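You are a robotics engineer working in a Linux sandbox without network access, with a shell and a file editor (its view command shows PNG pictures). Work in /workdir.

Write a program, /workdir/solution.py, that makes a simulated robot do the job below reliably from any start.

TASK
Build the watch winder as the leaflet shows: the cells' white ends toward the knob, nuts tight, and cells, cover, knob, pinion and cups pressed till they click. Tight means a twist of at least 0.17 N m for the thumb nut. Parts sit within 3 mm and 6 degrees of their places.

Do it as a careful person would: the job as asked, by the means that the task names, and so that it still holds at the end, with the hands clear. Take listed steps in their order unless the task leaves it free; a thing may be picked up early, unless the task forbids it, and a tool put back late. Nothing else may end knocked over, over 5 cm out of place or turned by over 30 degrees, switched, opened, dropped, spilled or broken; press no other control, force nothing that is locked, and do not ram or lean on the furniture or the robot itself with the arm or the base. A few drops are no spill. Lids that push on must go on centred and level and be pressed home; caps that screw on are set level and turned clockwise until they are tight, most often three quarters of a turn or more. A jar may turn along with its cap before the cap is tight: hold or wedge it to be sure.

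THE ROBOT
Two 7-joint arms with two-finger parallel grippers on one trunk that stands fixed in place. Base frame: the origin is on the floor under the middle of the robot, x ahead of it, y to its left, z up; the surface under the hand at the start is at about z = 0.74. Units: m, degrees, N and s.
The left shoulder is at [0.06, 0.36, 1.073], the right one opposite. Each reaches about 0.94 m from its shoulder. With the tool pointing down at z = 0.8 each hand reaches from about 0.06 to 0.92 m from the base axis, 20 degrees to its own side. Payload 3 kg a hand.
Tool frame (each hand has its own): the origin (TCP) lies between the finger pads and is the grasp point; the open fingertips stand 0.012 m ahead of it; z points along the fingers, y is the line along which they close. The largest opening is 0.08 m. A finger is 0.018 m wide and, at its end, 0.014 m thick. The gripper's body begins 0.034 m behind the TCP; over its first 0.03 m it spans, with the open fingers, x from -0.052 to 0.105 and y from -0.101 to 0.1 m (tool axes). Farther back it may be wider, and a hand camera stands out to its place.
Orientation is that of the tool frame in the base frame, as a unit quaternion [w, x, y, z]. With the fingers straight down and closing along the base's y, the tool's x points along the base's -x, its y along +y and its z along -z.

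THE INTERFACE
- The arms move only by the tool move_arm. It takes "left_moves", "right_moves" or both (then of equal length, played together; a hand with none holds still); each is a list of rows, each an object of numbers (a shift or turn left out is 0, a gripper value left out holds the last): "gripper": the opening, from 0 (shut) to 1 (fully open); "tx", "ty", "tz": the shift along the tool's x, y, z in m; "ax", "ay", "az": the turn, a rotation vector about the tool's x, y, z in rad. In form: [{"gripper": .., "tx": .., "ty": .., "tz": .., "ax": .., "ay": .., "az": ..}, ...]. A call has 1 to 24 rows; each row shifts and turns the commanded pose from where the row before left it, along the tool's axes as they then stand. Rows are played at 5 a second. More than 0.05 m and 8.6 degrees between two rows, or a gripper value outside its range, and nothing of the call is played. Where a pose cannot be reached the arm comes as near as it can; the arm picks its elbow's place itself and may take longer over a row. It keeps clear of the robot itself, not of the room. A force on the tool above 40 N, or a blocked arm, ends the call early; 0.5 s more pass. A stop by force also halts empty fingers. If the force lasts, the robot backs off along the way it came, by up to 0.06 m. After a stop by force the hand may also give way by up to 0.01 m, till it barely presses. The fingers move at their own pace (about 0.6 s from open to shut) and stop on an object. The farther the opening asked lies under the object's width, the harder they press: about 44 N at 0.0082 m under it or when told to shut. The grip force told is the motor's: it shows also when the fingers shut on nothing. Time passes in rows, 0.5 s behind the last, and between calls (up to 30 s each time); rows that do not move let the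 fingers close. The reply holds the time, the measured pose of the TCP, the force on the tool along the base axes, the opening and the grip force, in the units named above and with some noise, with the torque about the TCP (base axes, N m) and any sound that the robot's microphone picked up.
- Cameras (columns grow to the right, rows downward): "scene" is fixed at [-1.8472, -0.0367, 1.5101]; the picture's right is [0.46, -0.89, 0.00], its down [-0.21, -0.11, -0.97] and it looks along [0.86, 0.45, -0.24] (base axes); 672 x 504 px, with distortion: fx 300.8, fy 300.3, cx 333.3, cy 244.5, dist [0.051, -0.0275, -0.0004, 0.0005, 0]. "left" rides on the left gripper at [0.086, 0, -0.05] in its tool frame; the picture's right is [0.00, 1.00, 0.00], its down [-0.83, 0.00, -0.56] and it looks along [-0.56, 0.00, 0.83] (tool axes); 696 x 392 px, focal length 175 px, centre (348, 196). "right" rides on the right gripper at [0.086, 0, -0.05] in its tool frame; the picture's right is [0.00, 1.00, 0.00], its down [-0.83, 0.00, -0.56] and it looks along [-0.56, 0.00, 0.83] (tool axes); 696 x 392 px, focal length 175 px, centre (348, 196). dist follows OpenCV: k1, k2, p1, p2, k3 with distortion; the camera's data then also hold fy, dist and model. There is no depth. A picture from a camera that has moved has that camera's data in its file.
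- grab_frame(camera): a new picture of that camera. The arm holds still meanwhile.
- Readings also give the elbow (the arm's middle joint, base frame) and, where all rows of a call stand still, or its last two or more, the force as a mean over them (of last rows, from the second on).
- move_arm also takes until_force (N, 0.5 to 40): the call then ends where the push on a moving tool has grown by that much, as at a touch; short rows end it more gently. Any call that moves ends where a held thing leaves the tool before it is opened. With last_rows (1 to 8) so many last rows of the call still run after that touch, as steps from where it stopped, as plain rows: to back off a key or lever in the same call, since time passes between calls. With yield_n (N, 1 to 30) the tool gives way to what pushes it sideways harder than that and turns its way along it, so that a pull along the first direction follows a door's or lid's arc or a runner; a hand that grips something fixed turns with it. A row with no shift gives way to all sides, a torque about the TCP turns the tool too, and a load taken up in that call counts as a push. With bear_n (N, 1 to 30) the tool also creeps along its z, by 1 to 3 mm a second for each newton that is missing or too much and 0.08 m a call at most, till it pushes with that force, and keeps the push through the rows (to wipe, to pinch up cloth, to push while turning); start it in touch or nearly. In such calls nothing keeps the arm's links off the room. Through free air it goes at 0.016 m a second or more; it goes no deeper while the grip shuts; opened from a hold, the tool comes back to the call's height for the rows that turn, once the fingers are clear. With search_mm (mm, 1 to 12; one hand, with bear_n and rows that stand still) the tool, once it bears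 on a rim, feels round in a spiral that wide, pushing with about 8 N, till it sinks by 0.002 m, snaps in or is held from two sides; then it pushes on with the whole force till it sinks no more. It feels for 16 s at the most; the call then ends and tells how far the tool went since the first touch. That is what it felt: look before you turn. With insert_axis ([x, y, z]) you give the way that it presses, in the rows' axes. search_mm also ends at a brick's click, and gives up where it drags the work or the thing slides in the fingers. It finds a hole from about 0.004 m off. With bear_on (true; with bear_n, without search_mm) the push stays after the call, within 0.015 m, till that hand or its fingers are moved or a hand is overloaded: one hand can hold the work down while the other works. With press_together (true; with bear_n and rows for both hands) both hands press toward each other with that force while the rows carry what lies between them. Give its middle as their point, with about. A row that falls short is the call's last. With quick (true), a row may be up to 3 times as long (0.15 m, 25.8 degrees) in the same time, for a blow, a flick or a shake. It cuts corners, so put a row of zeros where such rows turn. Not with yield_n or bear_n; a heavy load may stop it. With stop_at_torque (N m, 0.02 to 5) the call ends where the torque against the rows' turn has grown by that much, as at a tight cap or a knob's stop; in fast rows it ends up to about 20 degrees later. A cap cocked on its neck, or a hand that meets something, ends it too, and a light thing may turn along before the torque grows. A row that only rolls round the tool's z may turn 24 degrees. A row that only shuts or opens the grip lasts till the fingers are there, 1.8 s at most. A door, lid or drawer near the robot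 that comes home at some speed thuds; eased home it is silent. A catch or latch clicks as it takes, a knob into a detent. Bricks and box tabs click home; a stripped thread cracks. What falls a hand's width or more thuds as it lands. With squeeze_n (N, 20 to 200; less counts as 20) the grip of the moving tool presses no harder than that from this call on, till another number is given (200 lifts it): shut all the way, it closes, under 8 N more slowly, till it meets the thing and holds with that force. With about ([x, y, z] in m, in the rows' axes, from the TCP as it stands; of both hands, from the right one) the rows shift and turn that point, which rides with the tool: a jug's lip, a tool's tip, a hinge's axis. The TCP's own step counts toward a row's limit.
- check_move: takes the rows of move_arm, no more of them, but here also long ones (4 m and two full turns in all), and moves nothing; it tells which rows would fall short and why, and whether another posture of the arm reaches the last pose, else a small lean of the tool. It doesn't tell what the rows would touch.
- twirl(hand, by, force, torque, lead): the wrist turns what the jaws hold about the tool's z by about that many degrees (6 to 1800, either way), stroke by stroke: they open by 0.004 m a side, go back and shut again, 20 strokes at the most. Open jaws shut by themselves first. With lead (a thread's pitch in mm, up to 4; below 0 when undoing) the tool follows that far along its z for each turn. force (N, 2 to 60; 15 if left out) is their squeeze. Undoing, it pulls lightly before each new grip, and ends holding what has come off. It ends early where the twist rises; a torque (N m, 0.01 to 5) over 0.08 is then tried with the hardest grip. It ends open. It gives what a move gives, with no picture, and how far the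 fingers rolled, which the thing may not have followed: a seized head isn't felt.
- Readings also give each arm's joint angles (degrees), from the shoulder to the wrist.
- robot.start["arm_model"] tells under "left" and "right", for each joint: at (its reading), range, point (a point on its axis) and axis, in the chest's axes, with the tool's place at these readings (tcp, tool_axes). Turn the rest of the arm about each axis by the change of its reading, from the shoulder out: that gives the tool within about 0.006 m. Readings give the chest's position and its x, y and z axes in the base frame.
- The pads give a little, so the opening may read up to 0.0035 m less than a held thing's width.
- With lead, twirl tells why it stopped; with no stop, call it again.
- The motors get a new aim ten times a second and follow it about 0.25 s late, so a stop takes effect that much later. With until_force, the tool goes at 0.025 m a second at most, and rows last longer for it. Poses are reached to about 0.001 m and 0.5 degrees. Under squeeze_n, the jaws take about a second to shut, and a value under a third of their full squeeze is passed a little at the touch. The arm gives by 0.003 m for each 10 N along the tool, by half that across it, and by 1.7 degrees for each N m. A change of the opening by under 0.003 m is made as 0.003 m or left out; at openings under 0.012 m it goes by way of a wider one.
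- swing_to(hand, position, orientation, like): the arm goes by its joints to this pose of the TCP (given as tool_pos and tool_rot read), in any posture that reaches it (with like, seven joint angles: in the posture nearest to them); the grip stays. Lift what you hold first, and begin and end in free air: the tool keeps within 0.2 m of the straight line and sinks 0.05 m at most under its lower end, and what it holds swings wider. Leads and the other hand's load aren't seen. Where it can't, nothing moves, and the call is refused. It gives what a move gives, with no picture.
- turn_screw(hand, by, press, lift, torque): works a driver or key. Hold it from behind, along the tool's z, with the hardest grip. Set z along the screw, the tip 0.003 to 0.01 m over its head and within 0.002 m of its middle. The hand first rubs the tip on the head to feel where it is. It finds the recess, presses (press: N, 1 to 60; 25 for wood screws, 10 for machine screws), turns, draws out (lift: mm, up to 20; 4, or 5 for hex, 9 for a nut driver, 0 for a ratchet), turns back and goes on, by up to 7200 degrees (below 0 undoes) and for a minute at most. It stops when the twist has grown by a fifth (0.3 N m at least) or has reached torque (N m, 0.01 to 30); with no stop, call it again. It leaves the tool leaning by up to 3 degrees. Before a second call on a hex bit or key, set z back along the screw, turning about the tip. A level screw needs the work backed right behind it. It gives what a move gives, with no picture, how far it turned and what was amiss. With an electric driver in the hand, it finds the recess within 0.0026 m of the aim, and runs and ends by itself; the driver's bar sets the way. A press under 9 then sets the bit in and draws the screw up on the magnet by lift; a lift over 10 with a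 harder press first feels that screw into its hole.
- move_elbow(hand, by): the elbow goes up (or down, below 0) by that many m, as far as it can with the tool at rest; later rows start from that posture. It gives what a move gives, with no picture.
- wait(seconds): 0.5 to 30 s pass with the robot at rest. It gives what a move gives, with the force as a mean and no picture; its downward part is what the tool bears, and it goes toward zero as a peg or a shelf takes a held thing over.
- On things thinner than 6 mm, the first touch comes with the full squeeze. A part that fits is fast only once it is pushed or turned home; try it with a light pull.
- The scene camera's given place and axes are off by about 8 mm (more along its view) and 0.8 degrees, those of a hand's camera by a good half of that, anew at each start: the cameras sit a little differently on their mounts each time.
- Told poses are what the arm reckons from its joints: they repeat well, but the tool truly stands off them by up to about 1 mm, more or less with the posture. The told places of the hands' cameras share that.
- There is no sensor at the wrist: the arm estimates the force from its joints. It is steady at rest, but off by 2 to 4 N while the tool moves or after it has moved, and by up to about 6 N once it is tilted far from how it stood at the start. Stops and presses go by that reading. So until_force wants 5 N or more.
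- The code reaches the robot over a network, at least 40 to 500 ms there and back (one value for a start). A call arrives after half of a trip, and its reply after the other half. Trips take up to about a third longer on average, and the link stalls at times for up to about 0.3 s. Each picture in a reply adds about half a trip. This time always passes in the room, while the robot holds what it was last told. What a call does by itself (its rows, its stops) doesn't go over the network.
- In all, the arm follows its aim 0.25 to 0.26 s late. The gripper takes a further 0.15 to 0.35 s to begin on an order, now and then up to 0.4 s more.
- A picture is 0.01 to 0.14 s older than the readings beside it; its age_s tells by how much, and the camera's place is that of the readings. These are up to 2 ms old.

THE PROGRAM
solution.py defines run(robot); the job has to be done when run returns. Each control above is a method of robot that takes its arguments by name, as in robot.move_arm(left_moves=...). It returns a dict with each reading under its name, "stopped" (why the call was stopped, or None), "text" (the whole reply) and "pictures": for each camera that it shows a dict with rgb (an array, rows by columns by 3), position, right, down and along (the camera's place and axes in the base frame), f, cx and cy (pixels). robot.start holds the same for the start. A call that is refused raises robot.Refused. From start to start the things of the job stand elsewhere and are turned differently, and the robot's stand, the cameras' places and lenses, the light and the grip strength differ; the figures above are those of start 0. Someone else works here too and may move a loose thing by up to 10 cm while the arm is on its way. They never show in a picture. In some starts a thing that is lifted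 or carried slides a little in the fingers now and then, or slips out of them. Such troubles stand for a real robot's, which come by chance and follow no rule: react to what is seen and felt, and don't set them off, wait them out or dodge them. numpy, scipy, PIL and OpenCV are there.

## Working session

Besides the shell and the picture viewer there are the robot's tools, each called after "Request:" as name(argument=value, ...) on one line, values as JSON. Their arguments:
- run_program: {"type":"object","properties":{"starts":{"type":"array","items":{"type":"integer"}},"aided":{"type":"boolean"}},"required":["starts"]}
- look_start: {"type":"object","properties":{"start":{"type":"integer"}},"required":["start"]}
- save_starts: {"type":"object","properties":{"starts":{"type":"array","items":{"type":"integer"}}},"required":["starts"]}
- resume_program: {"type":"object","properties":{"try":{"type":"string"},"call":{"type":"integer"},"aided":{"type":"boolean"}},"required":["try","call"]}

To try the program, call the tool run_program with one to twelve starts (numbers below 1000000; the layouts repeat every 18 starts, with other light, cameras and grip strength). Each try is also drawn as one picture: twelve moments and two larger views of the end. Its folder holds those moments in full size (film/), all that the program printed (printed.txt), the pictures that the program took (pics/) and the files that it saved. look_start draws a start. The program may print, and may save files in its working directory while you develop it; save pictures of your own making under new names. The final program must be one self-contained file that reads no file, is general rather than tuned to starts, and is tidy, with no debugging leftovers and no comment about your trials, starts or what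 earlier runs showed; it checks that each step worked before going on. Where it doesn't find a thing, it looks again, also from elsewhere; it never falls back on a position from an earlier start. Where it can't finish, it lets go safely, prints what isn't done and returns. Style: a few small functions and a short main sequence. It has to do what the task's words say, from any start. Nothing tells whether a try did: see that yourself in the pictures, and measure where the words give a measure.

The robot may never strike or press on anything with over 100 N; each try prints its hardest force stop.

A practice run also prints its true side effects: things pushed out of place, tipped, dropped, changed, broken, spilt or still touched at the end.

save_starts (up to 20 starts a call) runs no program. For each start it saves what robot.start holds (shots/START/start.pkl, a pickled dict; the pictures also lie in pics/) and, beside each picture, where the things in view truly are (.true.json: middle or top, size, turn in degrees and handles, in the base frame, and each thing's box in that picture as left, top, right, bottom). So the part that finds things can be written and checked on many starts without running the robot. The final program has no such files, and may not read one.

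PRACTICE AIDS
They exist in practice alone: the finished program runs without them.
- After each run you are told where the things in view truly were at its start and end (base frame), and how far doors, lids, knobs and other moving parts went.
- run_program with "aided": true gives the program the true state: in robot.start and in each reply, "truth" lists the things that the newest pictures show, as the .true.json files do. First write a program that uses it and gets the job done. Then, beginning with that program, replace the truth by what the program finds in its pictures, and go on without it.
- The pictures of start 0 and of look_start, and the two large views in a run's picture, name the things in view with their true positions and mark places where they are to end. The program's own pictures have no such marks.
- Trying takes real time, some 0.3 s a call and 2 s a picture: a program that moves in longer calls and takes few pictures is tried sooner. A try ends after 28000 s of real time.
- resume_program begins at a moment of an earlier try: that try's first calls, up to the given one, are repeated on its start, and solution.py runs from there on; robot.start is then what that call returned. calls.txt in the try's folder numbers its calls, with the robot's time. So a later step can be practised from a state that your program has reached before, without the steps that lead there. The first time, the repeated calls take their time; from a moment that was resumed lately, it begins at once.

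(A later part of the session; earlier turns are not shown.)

```bash
cd /workdir; cat src/g_steps.py dev/log.py dev/sm.sh dev/rl.py dev/build.sh
```

```text
# ---------------------------------------------------------------- taking and setting down

def unmoved(before, after):
    return apart(before, after) < 6 * MM and abs(before - after).max() < 0.1


def approach(bench, grasp):
    """Looks at a thing twice on the way down to it; tells whether it lies as the grasp was chosen for."""
    arm, thing, chosen = grasp.arm, grasp.thing, grasp.tool
    for height in (TRAVEL, chosen[2, 3] + 55 * MM):
        bench.travel(arm, at_height(grasp.tool, height), opening=grasp.width + 10 * MM)
        view = arm.look()
        update_around(bench, view, thing.place)
        if not unmoved(chosen, grasp.tool):
            return False
    if measure(thing, [view], bench.things(but=thing)) < 0.35:
        bench.loose.remove(thing)
        raise Trouble(f"the {thing.kind.name} is not where it was")
    if thing.kind in WATCHES:
        turn_to_crown(thing, [view])
    return unmoved(chosen, grasp.tool) and bench.allows(arm, grasp.tool, grasp.width + 10 * MM, but=thing, limit=1.03, margin=0)


def pick(bench, grasp):
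    """Takes a thing up; tells whether it was there to be taken in that grasp."""
    arm, thing = grasp.arm, grasp.thing
    if not approach(bench, grasp):
        return False
    arm.go(raised(grasp.tool, thing.kind.height + (18 - thing.kind.grip) * MM))
    arm.move(grasp.tool, step=5 * MM, until_force=8)
    if arm.tool[2, 3] > grasp.tool[2, 3] + 2.5 * MM:
        raise Trouble(f"the fingers met something at the {thing.kind.name}")
    arm.settle(grasp.tool)
    arm.grip(0)
    bench.loose.remove(thing)
    if not min(map(thing.kind.width, np.eye(3)[:2])) - 4.5 * MM < arm.opening < grasp.width + 2.5 * MM:
        arm.let_go()
        raise Trouble(f"the fingers did not close on the {thing.kind.name}")
    held = np.linalg.inv(grasp.offset)
    held[:3, 3] = carry(np.linalg.inv(arm.tool), thing.place) * (1, 0, 1)
    grasp.offset, arm.grasp = np.linalg.inv(held), grasp
    arm.lift(0.02)
    return True


def set_down(bench, grasp, place):
    arm, thing, goal = grasp.arm, grasp.thing, place @ grasp.offset
    bench.travel(arm, at_height(goal, TRAVEL))
    update_around(bench, arm.look(), place[:3, 3])
    if any(Thing(thing.kind, place).touches(other, 5 * MM) for other in bench.things()):
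        raise Trouble(f"the place for the {thing.kind.name} is taken")
    arm.go(raised(goal, 15 * MM))
    arm.feel(goal)
    arm.let_go()
    thing.pose = place
    bench.loose.append(thing)


def shift(bench, thing, seat=None, keep_clear=()):
    """Moves a thing to a free place on the table; if no hand gets at it, its nearest neighbour goes first."""
    nearest = sorted(bench.loose, key=lambda other: apart(other.pose, thing.pose))
    for other in nearest[:3]:
        for grasp in itertools.islice(grasps(bench, other, SLANTS), 4):
            place = stopover(bench, grasp, seat, keep_clear) if other is thing else stopover(bench, grasp, None, [other, *keep_clear])
            if place is not None:
                if pick(bench, grasp):
                    set_down(bench, grasp, place)
                return
    raise Trouble(f"no hand can bring the {thing.kind.name} nearer")


def take(bench, seat):
    """Takes up a part in a grasp that brings it to its seat, by way of other places if need be."""
    for _ in range(8):
        if not any(thing.kind is seat.kind for thing in bench.loose):
            survey(bench)
        parts = [thing for thing in bench.loose if thing.kind is seat.kind]
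        if not parts:
            raise Trouble(f"the {seat.kind.name} is not to be seen")
        grasp = direct_grasp(bench, parts, seat)
        if not grasp:
            shift(bench, min(parts, key=lambda part: apart(part.pose, seat.on(bench.base.pose))), seat)
        elif pick(bench, grasp):
            return grasp
    raise Trouble(f"the {seat.kind.name} could not be taken up")


def drag_base(bench, route):
    """Slides the base along the route by its motor pocket and its front edge."""
    grasp = base_grasp(bench, route)
    arm = grasp.arm
    for height in (TRAVEL, TABLE + 0.07):
        bench.travel(arm, at_height(grasp.tool, height), opening=grasp.width + 8.5 * MM)
        if locate_base(bench, [arm.look()]) > 10 * MM:
            return
    arm.settle(raised(grasp.tool, 35 * MM))
    if arm.feel(grasp.tool, 0) > 4 * MM and arm.bear(grasp.tool, 8, 6, search_mm=3) > 4 * MM:
        raise Trouble("the finger did not find the motor's pocket")
    arm.move(at_height(arm.tool, grasp.tool[2, 3]))
    arm.grip(0)
    for step in route:
        if not arm.move(step @ grasp.offset, step=8 * MM):
            break
    bench.base.pose = at_height(pose(grasp.load.place, yaw_of(grasp.load.pose)), TABLE)
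    arm.let_go()
    bench.travel(arm, at_height(arm.tool, TRAVEL))
    locate_base(bench, [arm.look()])


def bring_base_in_reach(bench):
    for _ in range(8):
        if workable(bench, bench.base.pose):
            return
        route, in_way = base_route(bench)
        if in_way:
            shift(bench, in_way[0], keep_clear=[Thing(BASE, step) for step in route])
        else:
            drag_base(bench, route)
    raise Trouble("the base is still out of reach")


# ---------------------------------------------------------------- fitting

def aim(bench, grasp, seat):
    """Brings a held part down over its seat, measuring the base on the way; returns the part's pose in the seat."""
    arm = grasp.arm
    for _ in range(3):
        turns = seatings(bench, grasp, seat)
        if not turns:
            break
        home = Thing(seat.kind, seat.on(bench.base.pose) @ pose(yaw=turns[0][1]))
        bench.travel(arm, at_height(home.pose @ grasp.offset, TRAVEL))
        views = [arm.look()]
        if locate_base(bench, views, [grasp.load]) < 6 * MM:
            arm.go(raised(seat.on(bench.base.pose) @ pose(yaw=turns[0][1]) @ grasp.offset, (seat.guide + 12) * MM))
            view = arm.look()
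            check_hold(grasp, view)
            if locate_base(bench, [view], [grasp.load]) < 6 * MM:
                return seat.on(bench.base.pose) @ pose(yaw=turns[0][1])
    raise Trouble(f"the {seat.kind.name} does not get to its seat")


def check_hold(grasp, view):
    pass


def insert(arm, seat, goal):
    """Feels a held part onto its guide and pushes it down; a nut is left on top of its thread."""
    hung, arm.clicked = (seat.stop + 3) * MM, False
    arm.settle(raised(goal, (seat.guide + 3) * MM))
    height = arm.feel(goal)
    if height > hung:
        height = arm.bear(goal, 8, 6, search_mm=3)
    if height < (seat.guide - 3) * MM and seat.kind is not NUT and (seat.click or height > 1.5 * MM):
        height = arm.bear(goal, 14 if seat.kind.shiny else 28, 14)
    if height > hung:
        raise Trouble(f"the {seat.kind.name} does not go in")


def press_home(arm, seat, goal):
    """Presses a part with the shut fingertips till it clicks."""
    top = at_height(goal, TABLE + (seat.place[2] + seat.click + 12) * MM)
    arm.grip(0)
    arm.settle(raised(top, 12 * MM))
    arm.feel(top)
    height = arm.bear(top, 30, 20)
    arm.lift()
    if not arm.clicked and height > 1 * MM:
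        raise Trouble(f"the {seat.kind.name} does not click")


def screw_down(arm, goal):
    """Spins a nut down in strokes over the wrist's whole range, and tightens it by the twist."""
    roll, rows = 23.9, 11
    start = hand_pose(goal[:3, 3] + (0, 0, 1.5 * MM), arm.easy_yaw(goal[:3, 3]) + roll * rows / 2)
    arm.grasp = None
    for _ in range(8):
        arm.grip(0.03)
        arm.play([{"az": -np.radians(roll)}] * max(1, round((roll * rows / 2 - arm.wrist_turn(arm.tool)) / roll)))
        arm.move(start)
        arm.settle(start)
        arm.play([{"gripper": 0}] + [{"az": np.radians(roll), "tz": roll / 360 * MM}] * rows, squeeze_n=25)
    arm.grip(0.03)
    arm.play([{"az": -np.radians(roll)}] * 5)
    stops = 0
    for _ in range(5):
        arm.settle(hand_pose(start[:3, 3], arm.easy_yaw(goal[:3, 3])))
        arm.call(arm.robot.twirl, hand=arm.name, by=720, force=60, torque=0.25, lead=1)
        stops += "torque asked" in arm.text
        if stops == 2:
            return
    raise Trouble("the thumb nut does not come tight")


def confirm(bench, arm, seat, home):
    pass


def fit(bench, seat):
    """Takes a part, puts it in its seat and makes it fast."""
    grasp = take(bench, seat)
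    arm, home = grasp.arm, aim(bench, grasp, seat)
    goal = home @ grasp.offset
    insert(arm, seat, goal)
    if seat.kind is NUT:
        screw_down(arm, goal)
    arm.let_go()
    if seat.click and not arm.clicked:
        press_home(arm, seat, goal)
    confirm(bench, arm, seat, home)
    bench.done.append(seat)


# ---------------------------------------------------------------- the job

def free_hands(bench):
    """Sets down whatever a hand still holds."""
    for arm in bench.arms:
        if arm.grasp:
            place = stopover(bench, arm.grasp)
            if place is None:
                raise Trouble(f"there is no room to set the {arm.grasp.thing.kind.name} down")
            arm.lift()
            set_down(bench, arm.grasp, place)


def persist(bench, step, *arguments):
    """Runs a step, and again with free hands if it fails."""
    for attempts_left in range(4, -1, -1):
        try:
            free_hands(bench)
            return step(bench, *arguments)
        except Trouble as trouble:
            if not attempts_left:
                raise
            print(f"Trying again: {trouble}.")


def run(robot):
    bench = Bench(robot)
    try:
        persist(bench, survey)
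        persist(bench, bring_base_in_reach)
        for seat in SEATS:
            persist(bench, fit, seat)
        print("The watch winder is built.")
    except Trouble as trouble:
        print(f"Stopped: {trouble}. Not fitted: {', '.join(seat.kind.name for seat in SEATS[len(bench.done):])}.")
    try:
        persist(bench, Bench.park)
    except Trouble as trouble:
        print(f"The arms are not parked: {trouble}.")


# ======== development logging
import pickle, re, time, os
np.set_printoptions(precision=2,suppress=True,linewidth=200)
LOG=open('log.txt','w'); T0=time.time(); DEV=dict(n=0,clock=0,truth=[],views=[],bench=None,seen={})
def log(*a): print(*a,file=LOG); LOG.flush()
def pstr(T): return np.r_[T[:3,3]*1000,Rotation.from_matrix(T[:3,:3]).as_euler('xyz',degrees=True)].round(1)
def _extra(t): return ' | '.join(l for l in t.split('\n') if not re.match(r'(left|right|clock|chest)',l)).replace("the force on the tool changed by as much as was asked; the commanded pose now lies on the row's line, as far along as the tool got",'TOUCH')[:400]
_call=Arm.call
def _call2(self,control,**kw):
    def ctl(**kw):
        r=control(**kw); DEV['n']+=1; DEV['clock']=r['clock']; h=self.name; rows=kw.get(h+'_moves')
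        w,x,y,z=r[h+'_tool_rot']; T=pose(r[h+'_tool_pos'],turn=Rotation.from_quat([x,y,z,w]).as_matrix())
        o={k:v for k,v in kw.items() if not k.endswith('_moves') and k!='hand'}
        log(f"    #{DEV['n']} {r['clock']:.1f} {h[0]} {len(rows) if rows else '-'}{o or ''} {(T[:3,3]*1000).round(1)} yaw {yaw_of(T[:3,:3]@DOWN):.1f} lean {np.linalg.norm(lean_of(T)):.1f} j {[round(j) for j in r[h+'_joint angles']]} F {[round(f) for f in r[h+'_contact_force']]} w {r[h+'_grip_width']*1000:.1f} g {r[h+'_grasp_force']} {_extra(r['text'])}")
        return r
    return _call(self,ctl,**kw)
Arm.call=_call2
def _look(self):
    r=self.robot.grab_frame(camera=self.name); DEV['n']+=1; pic=r['pictures'][self.name]; v=View(pic,self); v.n=DEV['n']; v.truth=r.get('truth') or []
    b=DEV['bench']; g=self.grasp
    rec=dict(n=v.n,arm=self.name,pic={k:x for k,x in pic.items() if k!='rgb'},tool=self.tool,opening=self.opening,mount=self.mount,truth=v.truth,held=g and (g.thing.kind.name,g.offset),state=_state(b))
    with open('views.pkl','ab') as f: pickle.dump(rec,f)
    if not DEV.get('saved') is None or True: cv2.imwrite(f'v{v.n}.png',pic['rgb'][:,:,::-1])
    DEV['view']=v; log(f'    #{v.n} look {self.name}'); return v
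Arm.look=_look
def _state(b):
    return dict(done=len(b.done),surveys=b.surveys,mounts=[a.mount.round(7).tolist() for a in b.arms],table=b.table and b.table.corners.round(4).tolist(),
        things=[(t.kind.name,t.pose.round(6).tolist()) for t in (b.leaflet,b.base,*b.rests,*b.loose) if t],
        held=[a.grasp and (a.grasp.thing.kind.name,a.grasp.offset.round(6).tolist(),a.grasp.width) for a in b.arms])
NAMES={'base':'winder base','bridge':'brass bridge','cover':'cell cover','cup':'watch cup','pinion':'red pinion','knob':'speed knob'}
def _true(view,kind,p):
    c=[t for t in view.truth if t['name']==NAMES.get(kind.name,kind.name)]
    if not c: return 'no truth'
    t=min(c,key=lambda t:np.linalg.norm(np.array(t['centre'][:2])-p[:2,3]))
    d=p[:3,:3].T@(np.array([*t['centre'][:2],t['foot_top_z'][0]])-p[:3,3])*1000
    return f"true {d.round(1)} h {(t['foot_top_z'][1]-t['foot_top_z'][0])*1000:.0f} dyaw {wrap(t['yaw']-yaw_of(p),kind.period or 360) if kind.period else 0:.0f} tilt {t['tilt']}"
def _wrap(name,before=None,after=None):
    f=globals()[name]
    def g(*a,**k):
        if before: before(*a,**k)
        try: r=f(*a,**k)
        except Trouble as e: log(f'  !{name}: {e}'); raise
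        if after: after(r,*a,**k)
        return r
    globals()[name]=g
def _fit_before(b,seat):
    log(f"FIT {SEATS.index(seat)} {seat.kind.name} call {DEV['n']} clock {DEV['clock']:.0f} real {time.time()-T0:.0f}")
    with open('states.txt','a') as f: f.write(repr((DEV['n'],_state(b)))+'\n')
_wrap('fit',_fit_before)
_wrap('take_stock',None,lambda r,b,views,kinds: log(' stock',pstr(b.base.pose),len(b.loose),'of',len(SEATS)-len(b.done),' '.join(f'{t.kind.name}{(t.place[:2]*1000).round()}' for t in b.loose)))
_wrap('calibrate',None,lambda r,b,arm,marks: log(' mount',arm.name,pstr(arm.mount)))
_wrap('approach',lambda b,g: log(f' approach {g.thing.kind.name} {g.arm.name} {pstr(g.thing.pose)} lean {np.linalg.norm(lean_of(g.tool)):.0f} strain {g.arm.strain(g.tool)}'),
      lambda r,b,g: log('  there',r,pstr(g.thing.pose),'agree %.2f'%measure(Thing(g.thing.kind,g.thing.pose),[DEV['view']],b.things(but=g.thing),(1.5,)),_true(DEV['view'],g.thing.kind,g.thing.pose)))
_wrap('set_down',lambda b,g,p: log(f' set_down {g.thing.kind.name} {pstr(p)}'))
_wrap('drag_base',lambda b,route: log(' drag',pstr(b.base.pose),pstr(route[-1])))
_wrap('locate_base',None,lambda r,b,views,load=(): log('  base moved %.1f'%(r*1000),pstr(b.base.pose)[[0,1,5]],'agree %.2f'%measure(Thing(BASE,b.base.pose),views,[*b.seated(),*b.loose,*load],(1.5,)),_true(views[-1],BASE,b.base.pose)))
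def _hold(grasp,view):
    t=grasp.load; p=t.pose; a=refine([t],[view],(2,2,2,4,4,0 if t.kind.round else 2),(),(5,3,2,1.5))
    D=np.linalg.inv(view.tool); d=(D[:3,:3]@(t.place-p[:3,3]))*1000; r=D[:3,:3]@Rotation.from_matrix(t.pose[:3,:3]@p[:3,:3].T).as_rotvec(degrees=True)
    log('  hold agree %.2f'%a,d.round(1),r.round(1),_true(view,t.kind,p))
_wrap('check_hold',_hold)
def _seated(r,bench,arm,seat,home):
    v=arm.look(); t=Thing(seat.kind,home); a=refine([t],[v],(1,1,3,2,2,0 if t.kind.round else 2),[bench.base,*bench.seated()])
    if seat.kind in WATCHES: turn_to_crown(t,[v])
    log('  SEATED',seat.kind.name,'click',arm.clicked,'agree %.2f'%a,pstr(np.linalg.inv(home)@t.pose),_true(v,seat.kind,home))
_wrap('confirm',None,_seated)
for _n,_sig in (('feel',0),('bear',0)):
    def _mk(n,f):
        def g(self,goal,*a,**k):
            r=f(self,goal,*a,**k); log(f'  {n}{a}{k or ""} h {r*1000:.1f} off {((self.tool-goal)[:2,3]*1000).round(1)} click {self.clicked}'); return r
        return g
    setattr(Arm,_n,_mk(_n,getattr(Arm,_n)))
_binit=Bench.__init__
def _binit2(self,robot):
    _binit(self,robot); DEV['bench']=self
    if 'STATE' in globals():
        DEV['n'],s=STATE; KD={k.name:k for k in[BASE,LEAFLET,CELL_REST,BRIDGE_REST,*PARTS]}; c=np.array(s['table']); self.table=Solid(c[:4]/MM,c[4:]/MM,edges=''); self.surveys=s['surveys']
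        for a,m,h in zip(self.arms,s['mounts'],s['held']):
            a.mount=np.array(m); a.grasp=h and Grasp(a,Thing(KD[h[0]],np.eye(4)),np.array(h[1]),h[2])
        for n,p in s['things']:
            t=Thing(KD[n],np.array(p))
            if n=='leaflet': self.leaflet=t
            elif n=='base': self.base=t
            elif 'rest' in n: self.rests.append(t)
            else: self.loose.append(t)
        self.done=SEATS[:s['done']]
Bench.__init__=_binit2
if 'STATE' in globals():
    def run(robot):
        bench=Bench(robot)
        for seat in SEATS[len(bench.done):globals().get('UNTIL',99)]: persist(bench,fit,seat)
#!/bin/bash
# sm.sh RUNNO : troubles and key events of each start of a run
for d in /workdir/runs/$1_*; do echo "== $(basename $d) $(grep '^FIT' $d/log.txt | tail -1)"; grep -E '^FIT|^  !|passed its limit|left the tool|thud|crack|^ drag' $d/log.txt | awk '/^FIT/{f=$2" "$3;next}{print "  ["f"] "$0}' | sed -E 's/ j \[[^]]*\]//; s/stops so far[^|]*\|//; s/\(the readings.*//' | cut -c1-${2:-210}; done
from dl import *
import sys
KD={k.name:k for k in[BASE,LEAFLET,CELL_REST,BRIDGE_REST,*PARTS]}
NAMES={'base':'winder base','bridge':'brass bridge','cover':'cell cover','cup':'watch cup','pinion':'red pinion','knob':'speed knob'}
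class FR: start={f'{h}_{k}':v for h,s in(('left',1),('right',-1)) for k,v in dict(tool_rot=[0,0,1,0],tool_pos=[0.35,0.55*s,1.05],grip_width=0.08).items()}
def recs(run):
    out={}
    with open(f'/workdir/runs/{run}/views.pkl','rb') as f:
        while True:
            try: r=pickle.load(f); r['run']=run; out[r['n']]=r
            except EOFError: return out
def bench_of(s):
    b=Bench(FR())
    if s['table']: c=np.array(s['table']); b.table=Solid(c[:4]/MM,c[4:]/MM,edges='')
    for a,m,h in zip(b.arms,s['mounts'],s['held']):
        a.mount=np.array(m); a.grasp=h and Grasp(a,Thing(KD[h[0]],np.eye(4)),np.array(h[1]),h[2])
    for n,p in s['things']:
        t=Thing(KD[n],np.array(p))
        if n=='leaflet': b.leaflet=t
        elif n=='base': b.base=t
        elif 'rest' in n: b.rests.append(t)
        else: b.loose.append(t)
    b.done=SEATS[:s['done']]; b.surveys=s['surveys']; return b
def view_of(r,b):
    arm=b.arms[r['arm']=='right']; arm.tool,arm.opening=r['tool'],r['opening']
    v=View(dict(r['pic'],rgb=cv2.imread(f"/workdir/runs/{r['run']}/v{r['n']}.png")[:,:,::-1].copy()),arm); v.truth=r['truth']; v.n=r['n']; return v
def at(run,n):
    r=recs(run)[n]; b=bench_of(r['state']); return b,view_of(r,b)
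def draw(ch,table,things,g=0.0022):
    a=ch.colours(0.012,g)[0]*[1,1,2]
    l=np.stack([a[...,2]+(2*a[...,0]+a[...,1])/3,a[...,2]+(-a[...,0]+a[...,1])/3,a[...,2]-(a[...,0]+2*a[...,1])/3],-1)
    im=np.ascontiguousarray(np.clip(np.exp(l)*120,0,255).astype(np.uint8)[...,::-1])
    if table: cv2.polylines(im,[np.int32((table.corners[:4,:2]-ch.low)/g)],True,(255,0,0))
    for t in things:
        cv2.polylines(im,[cv2.convexHull(np.int32((carry(t.pose,t.kind.corners)[:,:2]-ch.low)/g+0.5))],True,(0,255,0))
        cv2.putText(im,t.kind.name[:7],np.int32((t.place[:2]-ch.low)/g+[8,-8]),0,0.35,(255,255,255))
    return im
#!/bin/sh
# build.sh [extra files]: solution.py = src + extras
cd /workdir && cat src/*.py "$@" > solution.py && python3 -c "import ast;ast.parse(open('/workdir/solution.py').read())" && wc -l solution.py
```

```bash
cd /workdir; dev/sm.sh 025 190; nproc; free -g
```

```text
== 025_start0 FIT 12 bridge call 1003 clock 1174 real 2199
  []  drag [733.3 -91.5 740.    0.    0.   -3.4] [683.3 -51.5 740.    0.    0.  -33.4]
  [12 bridge]   !fit: the fingers did not close on the cup
  [12 bridge]   !fit: the bridge could not be taken up
  [12 bridge]   !fit: the bridge could not be taken up
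  [12 bridge]   !fit: the bridge could not be taken up
  [12 bridge]   !fit: the bridge could not be taken up
== 025_start10 FIT 3 cover call 258 clock 496 real 868
  [3 cover]   !fit: the left arm did not get where it was sent
  [3 cover]   !fit: the left arm did not get where it was sent
  [3 cover]     #215 408.1 l 10 [631.9 274.6 890.5] yaw -60.1 lean 0.3 F [0, -1, -1] w 0.0 g 30.0 heard: thud | stopped in row 10 (left hand): the held thing left the tool; the commanded pos
  [3 cover]   !set_down: the cover slipped out of the fingers
  [3 cover]   !fit: the fingers did not close on the cover
  [3 cover]   !fit: the left arm did not get where it was sent
== 025_start11 FIT 15 cup call 850 clock 1320 real 2628
  [13 thumb]     #504 749.9 r 3 [ 376.7 -544.3  773.6] yaw 14.9 lean 0.0 F [0, 0, 0] w 0.0 g 24.9 stopped in row 3 (right hand): the held thing left the tool; the commanded pose is now the m
  [13 thumb]   !fit: the thumb nut slipped out of the fingers
  [15 cup]   !locate_base: the base is not where it was
  [15 cup]   !fit: the base is not where it was
  [15 cup]   !locate_base: the base is not where it was
  [15 cup]   !fit: the base is not where it was
  [15 cup]   !locate_base: the base is not where it was
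  [15 cup]   !fit: the base is not where it was
  [15 cup]     #850 1320.2 r 3 [ 690.8 -505.5  889.9] yaw 29.5 lean 0.4 F [0, -2, 0] w 23.3 g 0.0 stopped in row 3 (right hand): the held thing left the tool; the commanded pose is now the m
  [15 cup]   !fit: the cup slipped out of the fingers
  [15 cup]   !locate_base: the base is not where it was
  [15 cup]   !fit: the base is not where it was
== 025_start12 FIT 4 motor call 392 clock 575 real 1209
  [4 motor]     #283 397.5 r 1 [684.7 -69.7 800.6] yaw 94.9 lean 0.5 F [-2, -4, 7] w 23.4 g 34.6  stopped in row 1 (right hand): the force on the tool passed its limit at 47 N 
  [4 motor]   !fit: the motor does not go in
  [4 motor]     #315 445.5 r 1 [685.9 -68.9 804.3] yaw 95.2 lean 0.5 F [-2, -5, 7] w 23.1 g 35.2  stopped in row 1 (right hand): the force on the tool passed its limit at 40 N 
  [4 motor]   !fit: the motor does not go in
  [4 motor]     #351 498.0 r 12{'until_force': 6} [684.8 -69.6 797. ] yaw 95.1 lean 0.3 F [-2, -3, 8] w 23.4 g 34.8  stopped in row 3 (right hand): the force on the tool passed its limit at 
  [4 motor]   !fit: the motor does not go in
  [4 motor]     #382 545.2 r 1 [686.7 -69.6 804.1] yaw 95.1 lean 0.5 F [-2, -3, 6] w 23.1 g 35.2  stopped in row 1 (right hand): the force on the tool passed its limit at 42 N 
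  [4 motor]   !fit: the motor does not go in
  [4 motor]     #414 594.3 r 1 [685.5 -69.2 804.2] yaw 94.9 lean 0.8 F [-2, -4, 6] w 23.1 g 34.7  stopped in row 1 (right hand): the force on the tool passed its limit at 44 N 
  [4 motor]   !fit: the motor does not go in
== 025_start13 FIT 18 silver watch call 1032 clock 1869 real 3458
  []  drag [761.   20.6 740.    0.    0.  -32.9] [721.   20.6 740.    0.    0.  -72.9]
  [1 cell]     #138 286.6 l 4 [677.   36.2 773.9] yaw -73.0 lean 0.0 F [1, -1, 2] w 19.9 g 0.2  stopped in row 2 (left hand): the force on the tool passed its limit at 40 N 
  [3 cover]   !fit: the cover does not go in
  [3 cover]   !fit: the cover does not go in
== 025_start14 FIT 11 spacer call 748 clock 1069 real 1956
  [0 cell]     #80 146.4 l 14{'bear_n': 28} [674.6 -25.4 778.2] yaw -87.4 lean 0.1 F [-2, 0, 0] w 12.8 g 41.4 head pan, tilt: [-3.7, 39.4] | heard: snap |  stopped in row 4 (left hand): the 
  [1 cell]     #132 207.4 l 14{'bear_n': 28} [671.9  31.9 778.3] yaw -87.2 lean 0.1 F [-3, 0, 0] w 12.8 g 41.3 head pan, tilt: [-3.7, 39.4] | heard: snap |  stopped in row 4 (left hand): the
  [4 motor]   !fit: the motor does not go in
  [4 motor]     #242 359.6 l 10{'until_force': 6} [601.1 379.9 773.1] yaw -30.0 lean 0.1 F [0, 0, 1] w 23.0 g 41.5 head pan, tilt: [-3.7, 39.4] |  stopped in row 8 (left hand): the force on 
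  [5 pinion]     #285 409.2 l 8 [778.  164.  890.8] yaw -65.3 lean 0.3 F [-1, 1, -1] w 0.0 g 30.6 head pan, tilt: [-3.7, 39.4] | heard: thud |  stopped in row 4 (left hand): the held thing l
  [5 pinion]   !fit: the pinion slipped out of the fingers
  [9 large]     #517 707.4 l 3 [795.5 184.7 889.8] yaw -74.9 lean 0.3 F [-2, 0, -1] w 0.0 g 29.2 head pan, tilt: [-3.7, 39.4] |  stopped in row 3 (left hand): the held thing left the tool; t
  [9 large]   !fit: the large gear slipped out of the fingers
  [11 spacer]     #650 898.4 l 3 [577.9 479.2 889.8] yaw -30.4 lean 0.3 F [-2, -1, 0] w 0.0 g 31.4 head pan, tilt: [-3.7, 39.4] | heard: thud |  stopped in row 3 (left hand): the held thing 
  [11 spacer]   !fit: the spacer slipped out of the fingers
  [11 spacer]   !fit: the spacer is not to be seen
  [11 spacer]   !fit: the spacer is not to be seen
  [11 spacer]   !fit: the spacer is not to be seen
  [11 spacer]   !fit: the spacer is not to be seen
== 025_start3 FIT 18 silver watch call 884 clock 1274 real 2664
  [5 pinion]   !approach: the pinion is not where it was
  [5 pinion]   !fit: the pinion is not where it was
== 025_start4 FIT 18 silver watch call 966 clock 1340 real 2792
  []  drag [ 723.9 -105.   740.     0.     0.  -163.3] [ 703.9 -145.   740.     0.     0.  -173.3]
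  [1 cell]     #164 257.3 r 4 [ 730.3 -103.6  774.3] yaw -173.2 lean 0.3 F [0, 1, 0] w 20.1 g 0.4 head pan, tilt: [-1.5, 46.7] |  stopped in row 2 (right hand): the force on the tool passed 
== 025_start6 FIT 18 silver watch call 841 clock 1367 real 2793
  [0 cell]     #86 183.8 l 4 [639.6 -49.3 774.3] yaw -89.4 lean 0.1 F [0, 1, 4] w 19.7 g 0.1 head pan, tilt: [-1.4, 47.1] |  stopped in row 2 (left hand): the force on the tool passed its li
  [1 cell]     #115 225.6 l 14{'bear_n': 28} [638.8   9.8 777.3] yaw -89.1 lean 0.2 F [0, 1, 0] w 12.9 g 28.5 head pan, tilt: [-1.4, 47.1] | heard: snap |  stopped in row 4 (left hand): the 
  [15 cup]   !locate_base: the base is not where it was
  [15 cup]   !fit: the base is not where it was
== 025_start7 FIT 3 cover call 331 clock 557 real 1012
  []  drag [783.1  19.5 740.    0.    0.  -16.7] [723.1 -20.5 740.    0.    0.  -76.7]
  [3 cover]   !fit: the left arm did not get where it was sent
  [3 cover]   !fit: the left arm did not get where it was sent
  [3 cover]   !fit: the left arm did not get where it was sent
  [3 cover]   !fit: the left arm did not get where it was sent
  [3 cover]   !fit: the left arm did not get where it was sent
== 025_start8 FIT 7 small gear call 475 clock 706 real 1319
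  [0 cell]     #78 142.7 r 14{'bear_n': 28} [ 527.2 -155.   777.4] yaw 85.7 lean 0.3 F [-4, 0, 2] w 12.9 g 31.1 heard: snap |  stopped in row 8 (right hand): the force on the tool passed its
  [4 motor]     #192 299.2 l 3 [395.6 297.6 790.1] yaw -134.0 lean 0.1 F [0, 1, 0] w 0.0 g 22.4  stopped in row 3 (left hand): the held thing left the tool; the commanded pose is now the mea
  [4 motor]   !fit: the motor slipped out of the fingers
  [7 small]     #338 487.7 l 12 [678.7 171.2 891.1] yaw -62.7 lean 0.0 F [1, 2, 1] w 0.0 g 23.8 heard: thud |  stopped in row 5 (left hand): the held thing left the tool; the commanded pose 
  [7 small]   !fit: the small gear slipped out of the fingers
  [7 small]   !fit: the fingers did not close on the small gear
  [7 small]   !fit: the fingers did not close on the small gear
  [7 small]   !fit: the fingers did not close on the small gear
  [7 small]   !fit: the fingers did not close on the small gear
== 025_start9 FIT 18 silver watch call 789 clock 1044 real 2313
  []  drag [ 624.5 -181.5  740.     0.     0.  -102. ] [ 614.5 -181.5  740.     0.     0.   -92. ]
  [0 cell]     #101 179.2 l 4 [ 575.9 -208.9  774. ] yaw -91.8 lean 0.3 F [2, -1, 2] w 20.0 g 0.0  stopped in row 2 (left hand): the force on the tool passed its limit at 40 N 
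  [2 knob]     #184 285.1 r 20{'bear_n': 30} [ 574.2 -267.1  790. ] yaw 88.5 lean 0.3 F [-1, 1, -1] w 0.0 g 0.0 heard: snap |  stopped in row 4 (right hand): the force on the tool passed its
2
               total        used        free      shared  buff/cache   available
Mem:               3           0           3           0           0           3
Swap:              0           0           0
```

View /workdir/start0/pics/000_right.png

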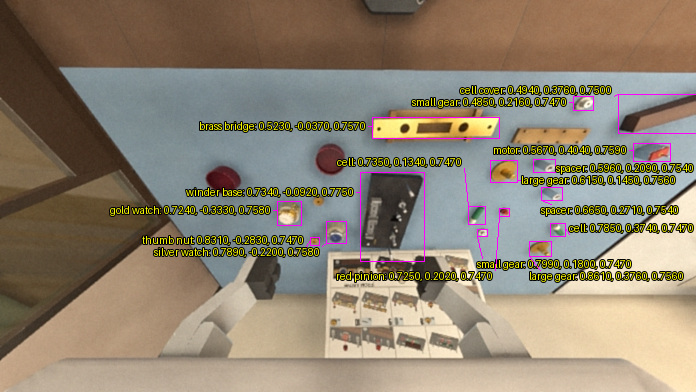

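```bash
cd /workdir; awk '/^FIT 3/{p=1} p' runs/025_start7/log.txt | cut -c1-220 | head -60
```

```text
FIT 3 cover call 225 clock 397 real 736
 approach cover left [597.6 396.6 740.    0.    0.   99. ] lean 0 strain [0.26 0.02 0.  ]
    #226 398.8 r 3 [ 721.9 -118.1  890.5] yaw 111.6 lean 0.3 j [-11, 47, 41, 87, -34, 58, -74] F [-1, -1, -1] w 0.0 g 24.7 
    #227 403.3 r 15 [ 352.9 -551.9 1050.2] yaw 0.5 lean 0.0 j [-58, -37, 24, 154, 16, 62, -47] F [0, 0, 0] w 0.0 g 25.2 
    #228 406.6 l 11 [597.4 396.8 890.1] yaw -80.8 lean 0.2 j [115, -30, -119, 127, -39, 44, -58] F [-1, -2, 2] w 38.0 g 0.0 
    #229 look left
    #230 409.0 l 1 [596.8 395.7 890.4] yaw -81.4 lean 0.1 j [115, -30, -118, 127, -39, 44, -59] F [0, 0, 0] w 38.0 g 0.1 
    #231 410.3 l 2 [597.6 396.1 815.1] yaw -81.1 lean 0.3 j [124, -38, -131, 126, -49, 38, -52] F [-1, 1, 3] w 38.0 g 0.0 
    #232 look left
  there True [597.8 395.7 740.    0.    0.   99. ] agree 0.93 true [ 1.3 -0.4  0. ] h 21 dyaw 0 tilt 0
    #233 411.8 l 1 [598.3 395.4 778.5] yaw -81.1 lean 0.1 j [128, -43, -135, 124, -54, 36, -49] F [0, -1, 3] w 38.0 g 0.0 
    #234 413.4 l 4{'until_force': 8} [597.6 396.2 759.6] yaw -81.1 lean 0.1 j [130, -44, -138, 123, -56, 35, -48] F [-1, -1, 1] w 38.0 g 0.0 
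    #235 414.4 l 1 [598.4 395.9 759.9] yaw -81.1 lean 0.1 j [130, -44, -138, 123, -55, 35, -48] F [-1, -1, 1] w 38.0 g 0.1 
    #236 415.5 l 1 [597.5 396.1 759.6] yaw -80.7 lean 0.1 j [130, -44, -138, 123, -56, 35, -47] F [-1, 0, 1] w 38.0 g 0.1 
    #237 416.6 l 1 [598.5 395.3 760. ] yaw -81.2 lean 0.1 j [130, -44, -138, 123, -56, 35, -48] F [-1, -1, 2] w 38.0 g 0.1 
    #238 417.6 l 1 [597.4 395.6 760. ] yaw -80.7 lean 0.1 j [130, -44, -138, 123, -56, 35, -47] F [-1, 0, 2] w 38.0 g 0.0 
    #239 418.6 l 1 [597.5 395.7 760. ] yaw -81.2 lean 0.1 j [130, -44, -138, 123, -56, 35, -48] F [-1, -1, 1] w 38.0 g 0.1 
    #240 420.1 l 1{'squeeze_n': 200} [597.5 395.7 760. ] yaw -81.2 lean 0.1 j [130, -44, -138, 123, -56, 35, -48] F [-1, -1, 1] w 27.6 g 32.2 
    #241 421.4 l 3 [597.  395.5 780.4] yaw -81.2 lean 0.1 j [128, -42, -135, 124, -54, 36, -49] F [1, 0, 3] w 27.6 g 32.3 
    #242 423.0 l 3 [596.9 395.6 889.9] yaw -81.1 lean 0.3 j [115, -30, -119, 128, -38, 44, -59] F [0, -1, 2] w 27.6 g 32.0 
    #243 426.3 l 12 [682.9  -6.1 889. ] yaw -69.0 lean 0.3 j [164, -85, -92, 78, -85, 89, -8] F [-2, -2, 2] w 27.6 g 31.9 
    #244 427.5 l -{'by': 0.3} [682.9  -6.1 889.5] yaw -69.1 lean 0.2 j [164, -85, -92, 78, -85, 89, -8] F [-2, -2, 1] w 27.6 g 32.4 
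    #245 428.5 l 1 [682.9  -6.  889.4] yaw -69.1 lean 0.2 j [164, -85, -92, 78, -85, 89, -8] F [-2, -2, 1] w 27.6 g 32.3 
    #246 429.7 l -{'by': 0.3} [682.9  -6.1 889.4] yaw -69.1 lean 0.2 j [164, -85, -92, 78, -85, 89, -8] F [-2, -2, 1] w 27.6 g 32.4 
  !fit: the left arm did not get where it was sent
    #247 431.4 l 4 [683.4  -5.5 919.4] yaw -68.7 lean 0.1 j [164, -82, -92, 77, -81, 90, -8] F [-1, -2, 2] w 27.6 g 32.0 
 set_down cover [600. 395. 740.   0.   0. 150.]
    #248 434.5 l 11 [601.  394.7 890. ] yaw -30.3 lean 0.2 j [100, -82, -90, 122, -83, 86, 12] F [1, -1, 1] w 27.6 g 31.7 
    #249 look left
    #250 436.4 l 3 [601.3 394.8 775.1] yaw -30.3 lean 0.3 j [104, -83, -105, 120, -92, 74, 13] F [1, -2, 1] w 27.6 g 31.8 
    #251 439.2 l 10{'until_force': 6} [600.4 394.3 760.4] yaw -30.0 lean 0.2 j [105, -81, -108, 120, -90, 70, 14] F [-1, 0, 2] w 27.6 g 31.9 stopped in row 10 (left hand): TOUCH
  feel() h 0.4 off [ 0.5 -0.7] click True
    #252 441.0 l 1{'squeeze_n': 200} [600.4 394.2 760.4] yaw -30.0 lean 0.2 j [105, -81, -108, 120, -90, 70, 14] F [-1, 0, 2] w 34.4 g 0.0 
    #253 442.6 l 4 [599.8 394.6 790.8] yaw -30.0 lean 0.2 j [104, -79, -105, 121, -88, 72, 13] F [0, -1, 1] w 34.4 g 0.0 
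FIT 3 cover call 253 clock 443 real 814
 approach cover left [600. 395. 740.   0.   0. 150.] lean 0 strain [0.07 0.01 0.  ]
    #254 444.1 l 3 [599.4 395.  889.9] yaw -29.9 lean 0.3 j [100, -74, -93, 123, -78, 79, 12] F [0, -2, 1] w 34.4 g 0.2 
    #255 445.6 l 1 [600.4 394.3 889.7] yaw -29.9 lean 0.2 j [100, -74, -93, 123, -78, 79, 12] F [-1, -1, 0] w 38.4 g 0.0 
    #256 look left
    #257 447.2 l 1 [600.4 394.3 889.8] yaw -30.0 lean 0.4 j [101, -74, -93, 123, -78, 79, 12] F [-1, -1, 0] w 38.4 g 0.0 
    #258 448.4 l 2 [598.7 394.4 815. ] yaw -29.5 lean 0.3 j [103, -77, -102, 122, -85, 74, 13] F [-1, -1, 2] w 38.4 g 0.0 
    #259 look left
  there True [599.4 394.4 740.    0.    0.  150.2] agree 0.96 true [ 0.7 -0.3  0. ] h 21 dyaw -0 tilt 0
    #260 450.0 l 1 [600.4 394.2 778.4] yaw -30.0 lean 0.4 j [105, -79, -106, 121, -88, 71, 14] F [0, 0, 1] w 38.4 g 0.0 
    #261 451.7 l 4{'until_force': 8} [599.3 394.6 760.2] yaw -30.0 lean 0.3 j [105, -80, -108, 120, -90, 69, 14] F [0, -2, 2] w 38.4 g 0.1 
    #262 452.7 l 1 [599.4 394.7 760.2] yaw -29.5 lean 0.3 j [105, -80, -108, 120, -90, 70, 14] F [0, -1, 2] w 38.4 g 0.1 
    #263 453.7 l 1 [599.  393.5 760.3] yaw -29.5 lean 0.3 j [106, -80, -108, 120, -90, 70, 14] F [0, -1, 1] w 38.4 g 0.1 
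    #264 454.8 l 1 [599.2 394.5 759.3] yaw -30.0 lean 0.4 j [105, -80, -108, 120, -91, 69, 14] F [0, 0, 1] w 38.4 g 0.2 
    #265 455.8 l 1 [599.6 394.6 760.3] yaw -30.0 lean 0.3 j [105, -80, -108, 120, -90, 69, 13] F [0, -1, 2] w 38.4 g 0.1 
    #266 456.8 l 1 [600.3 393.8 760.3] yaw -29.4 lean 0.3 j [105, -80, -108, 120, -90, 69, 14] F [0, -1, 2] w 38.4 g 0.0 
    #267 458.2 l 1{'squeeze_n': 200} [600.1 393.8 760.2] yaw -29.5 lean 0.4 j [105, -80, -108, 120, -90, 69, 14] F [1, -1, 1] w 27.6 g 32.4 
    #268 459.6 l 3 [599.3 394.6 780.1] yaw -29.5 lean 0.4 j [104, -79, -106, 121, -89, 71, 14] F [-2, 0, 2] w 27.6 g 32.0 
    #269 461.1 l 3 [600.4 394.7 890.4] yaw -29.7 lean 0.2 j [100, -73, -94, 123, -78, 78, 12] F [-1, 0, 2] w 27.6 g 32.2 
    #270 464.5 l 12 [682.6  -6.  888.9] yaw -64.8 lean 0.3 j [164, -84, -94, 78, -83, 87, -3] F [0, 0, 3] w 27.6 g 32.1 
    #271 465.6 l -{'by': 0.3} [682.7  -5.6 889.2] yaw -64.8 lean 0.2 j [163, -84, -94, 78, -83, 87, -3] F [0, 0, 3] w 27.6 g 32.4 
    #272 466.7 l 1 [682.7  -5.6 889.1] yaw -64.8 lean 0.2 j [163, -84, -94, 78, -83, 87, -3] F [0, -1, 3] w 27.6 g 31.6 
    #273 467.8 l -{'by': 0.3} [682.7  -5.6 889.1] yaw -64.8 lean 0.2 j [163, -84, -94, 78, -83, 87, -3] F [0, -1, 3] w 27.6 g 31.6 
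  !fit: the left arm did not get where it was sent
    #274 469.4 l 4 [683.2  -5.3 918.6] yaw -64.8 lean 0.2 j [164, -84, -90, 78, -84, 92, -3] F [-1, 0, 1] w 27.6 g 31.8 
 set_down cover [600. 395. 740.   0.   0. 150.]
```

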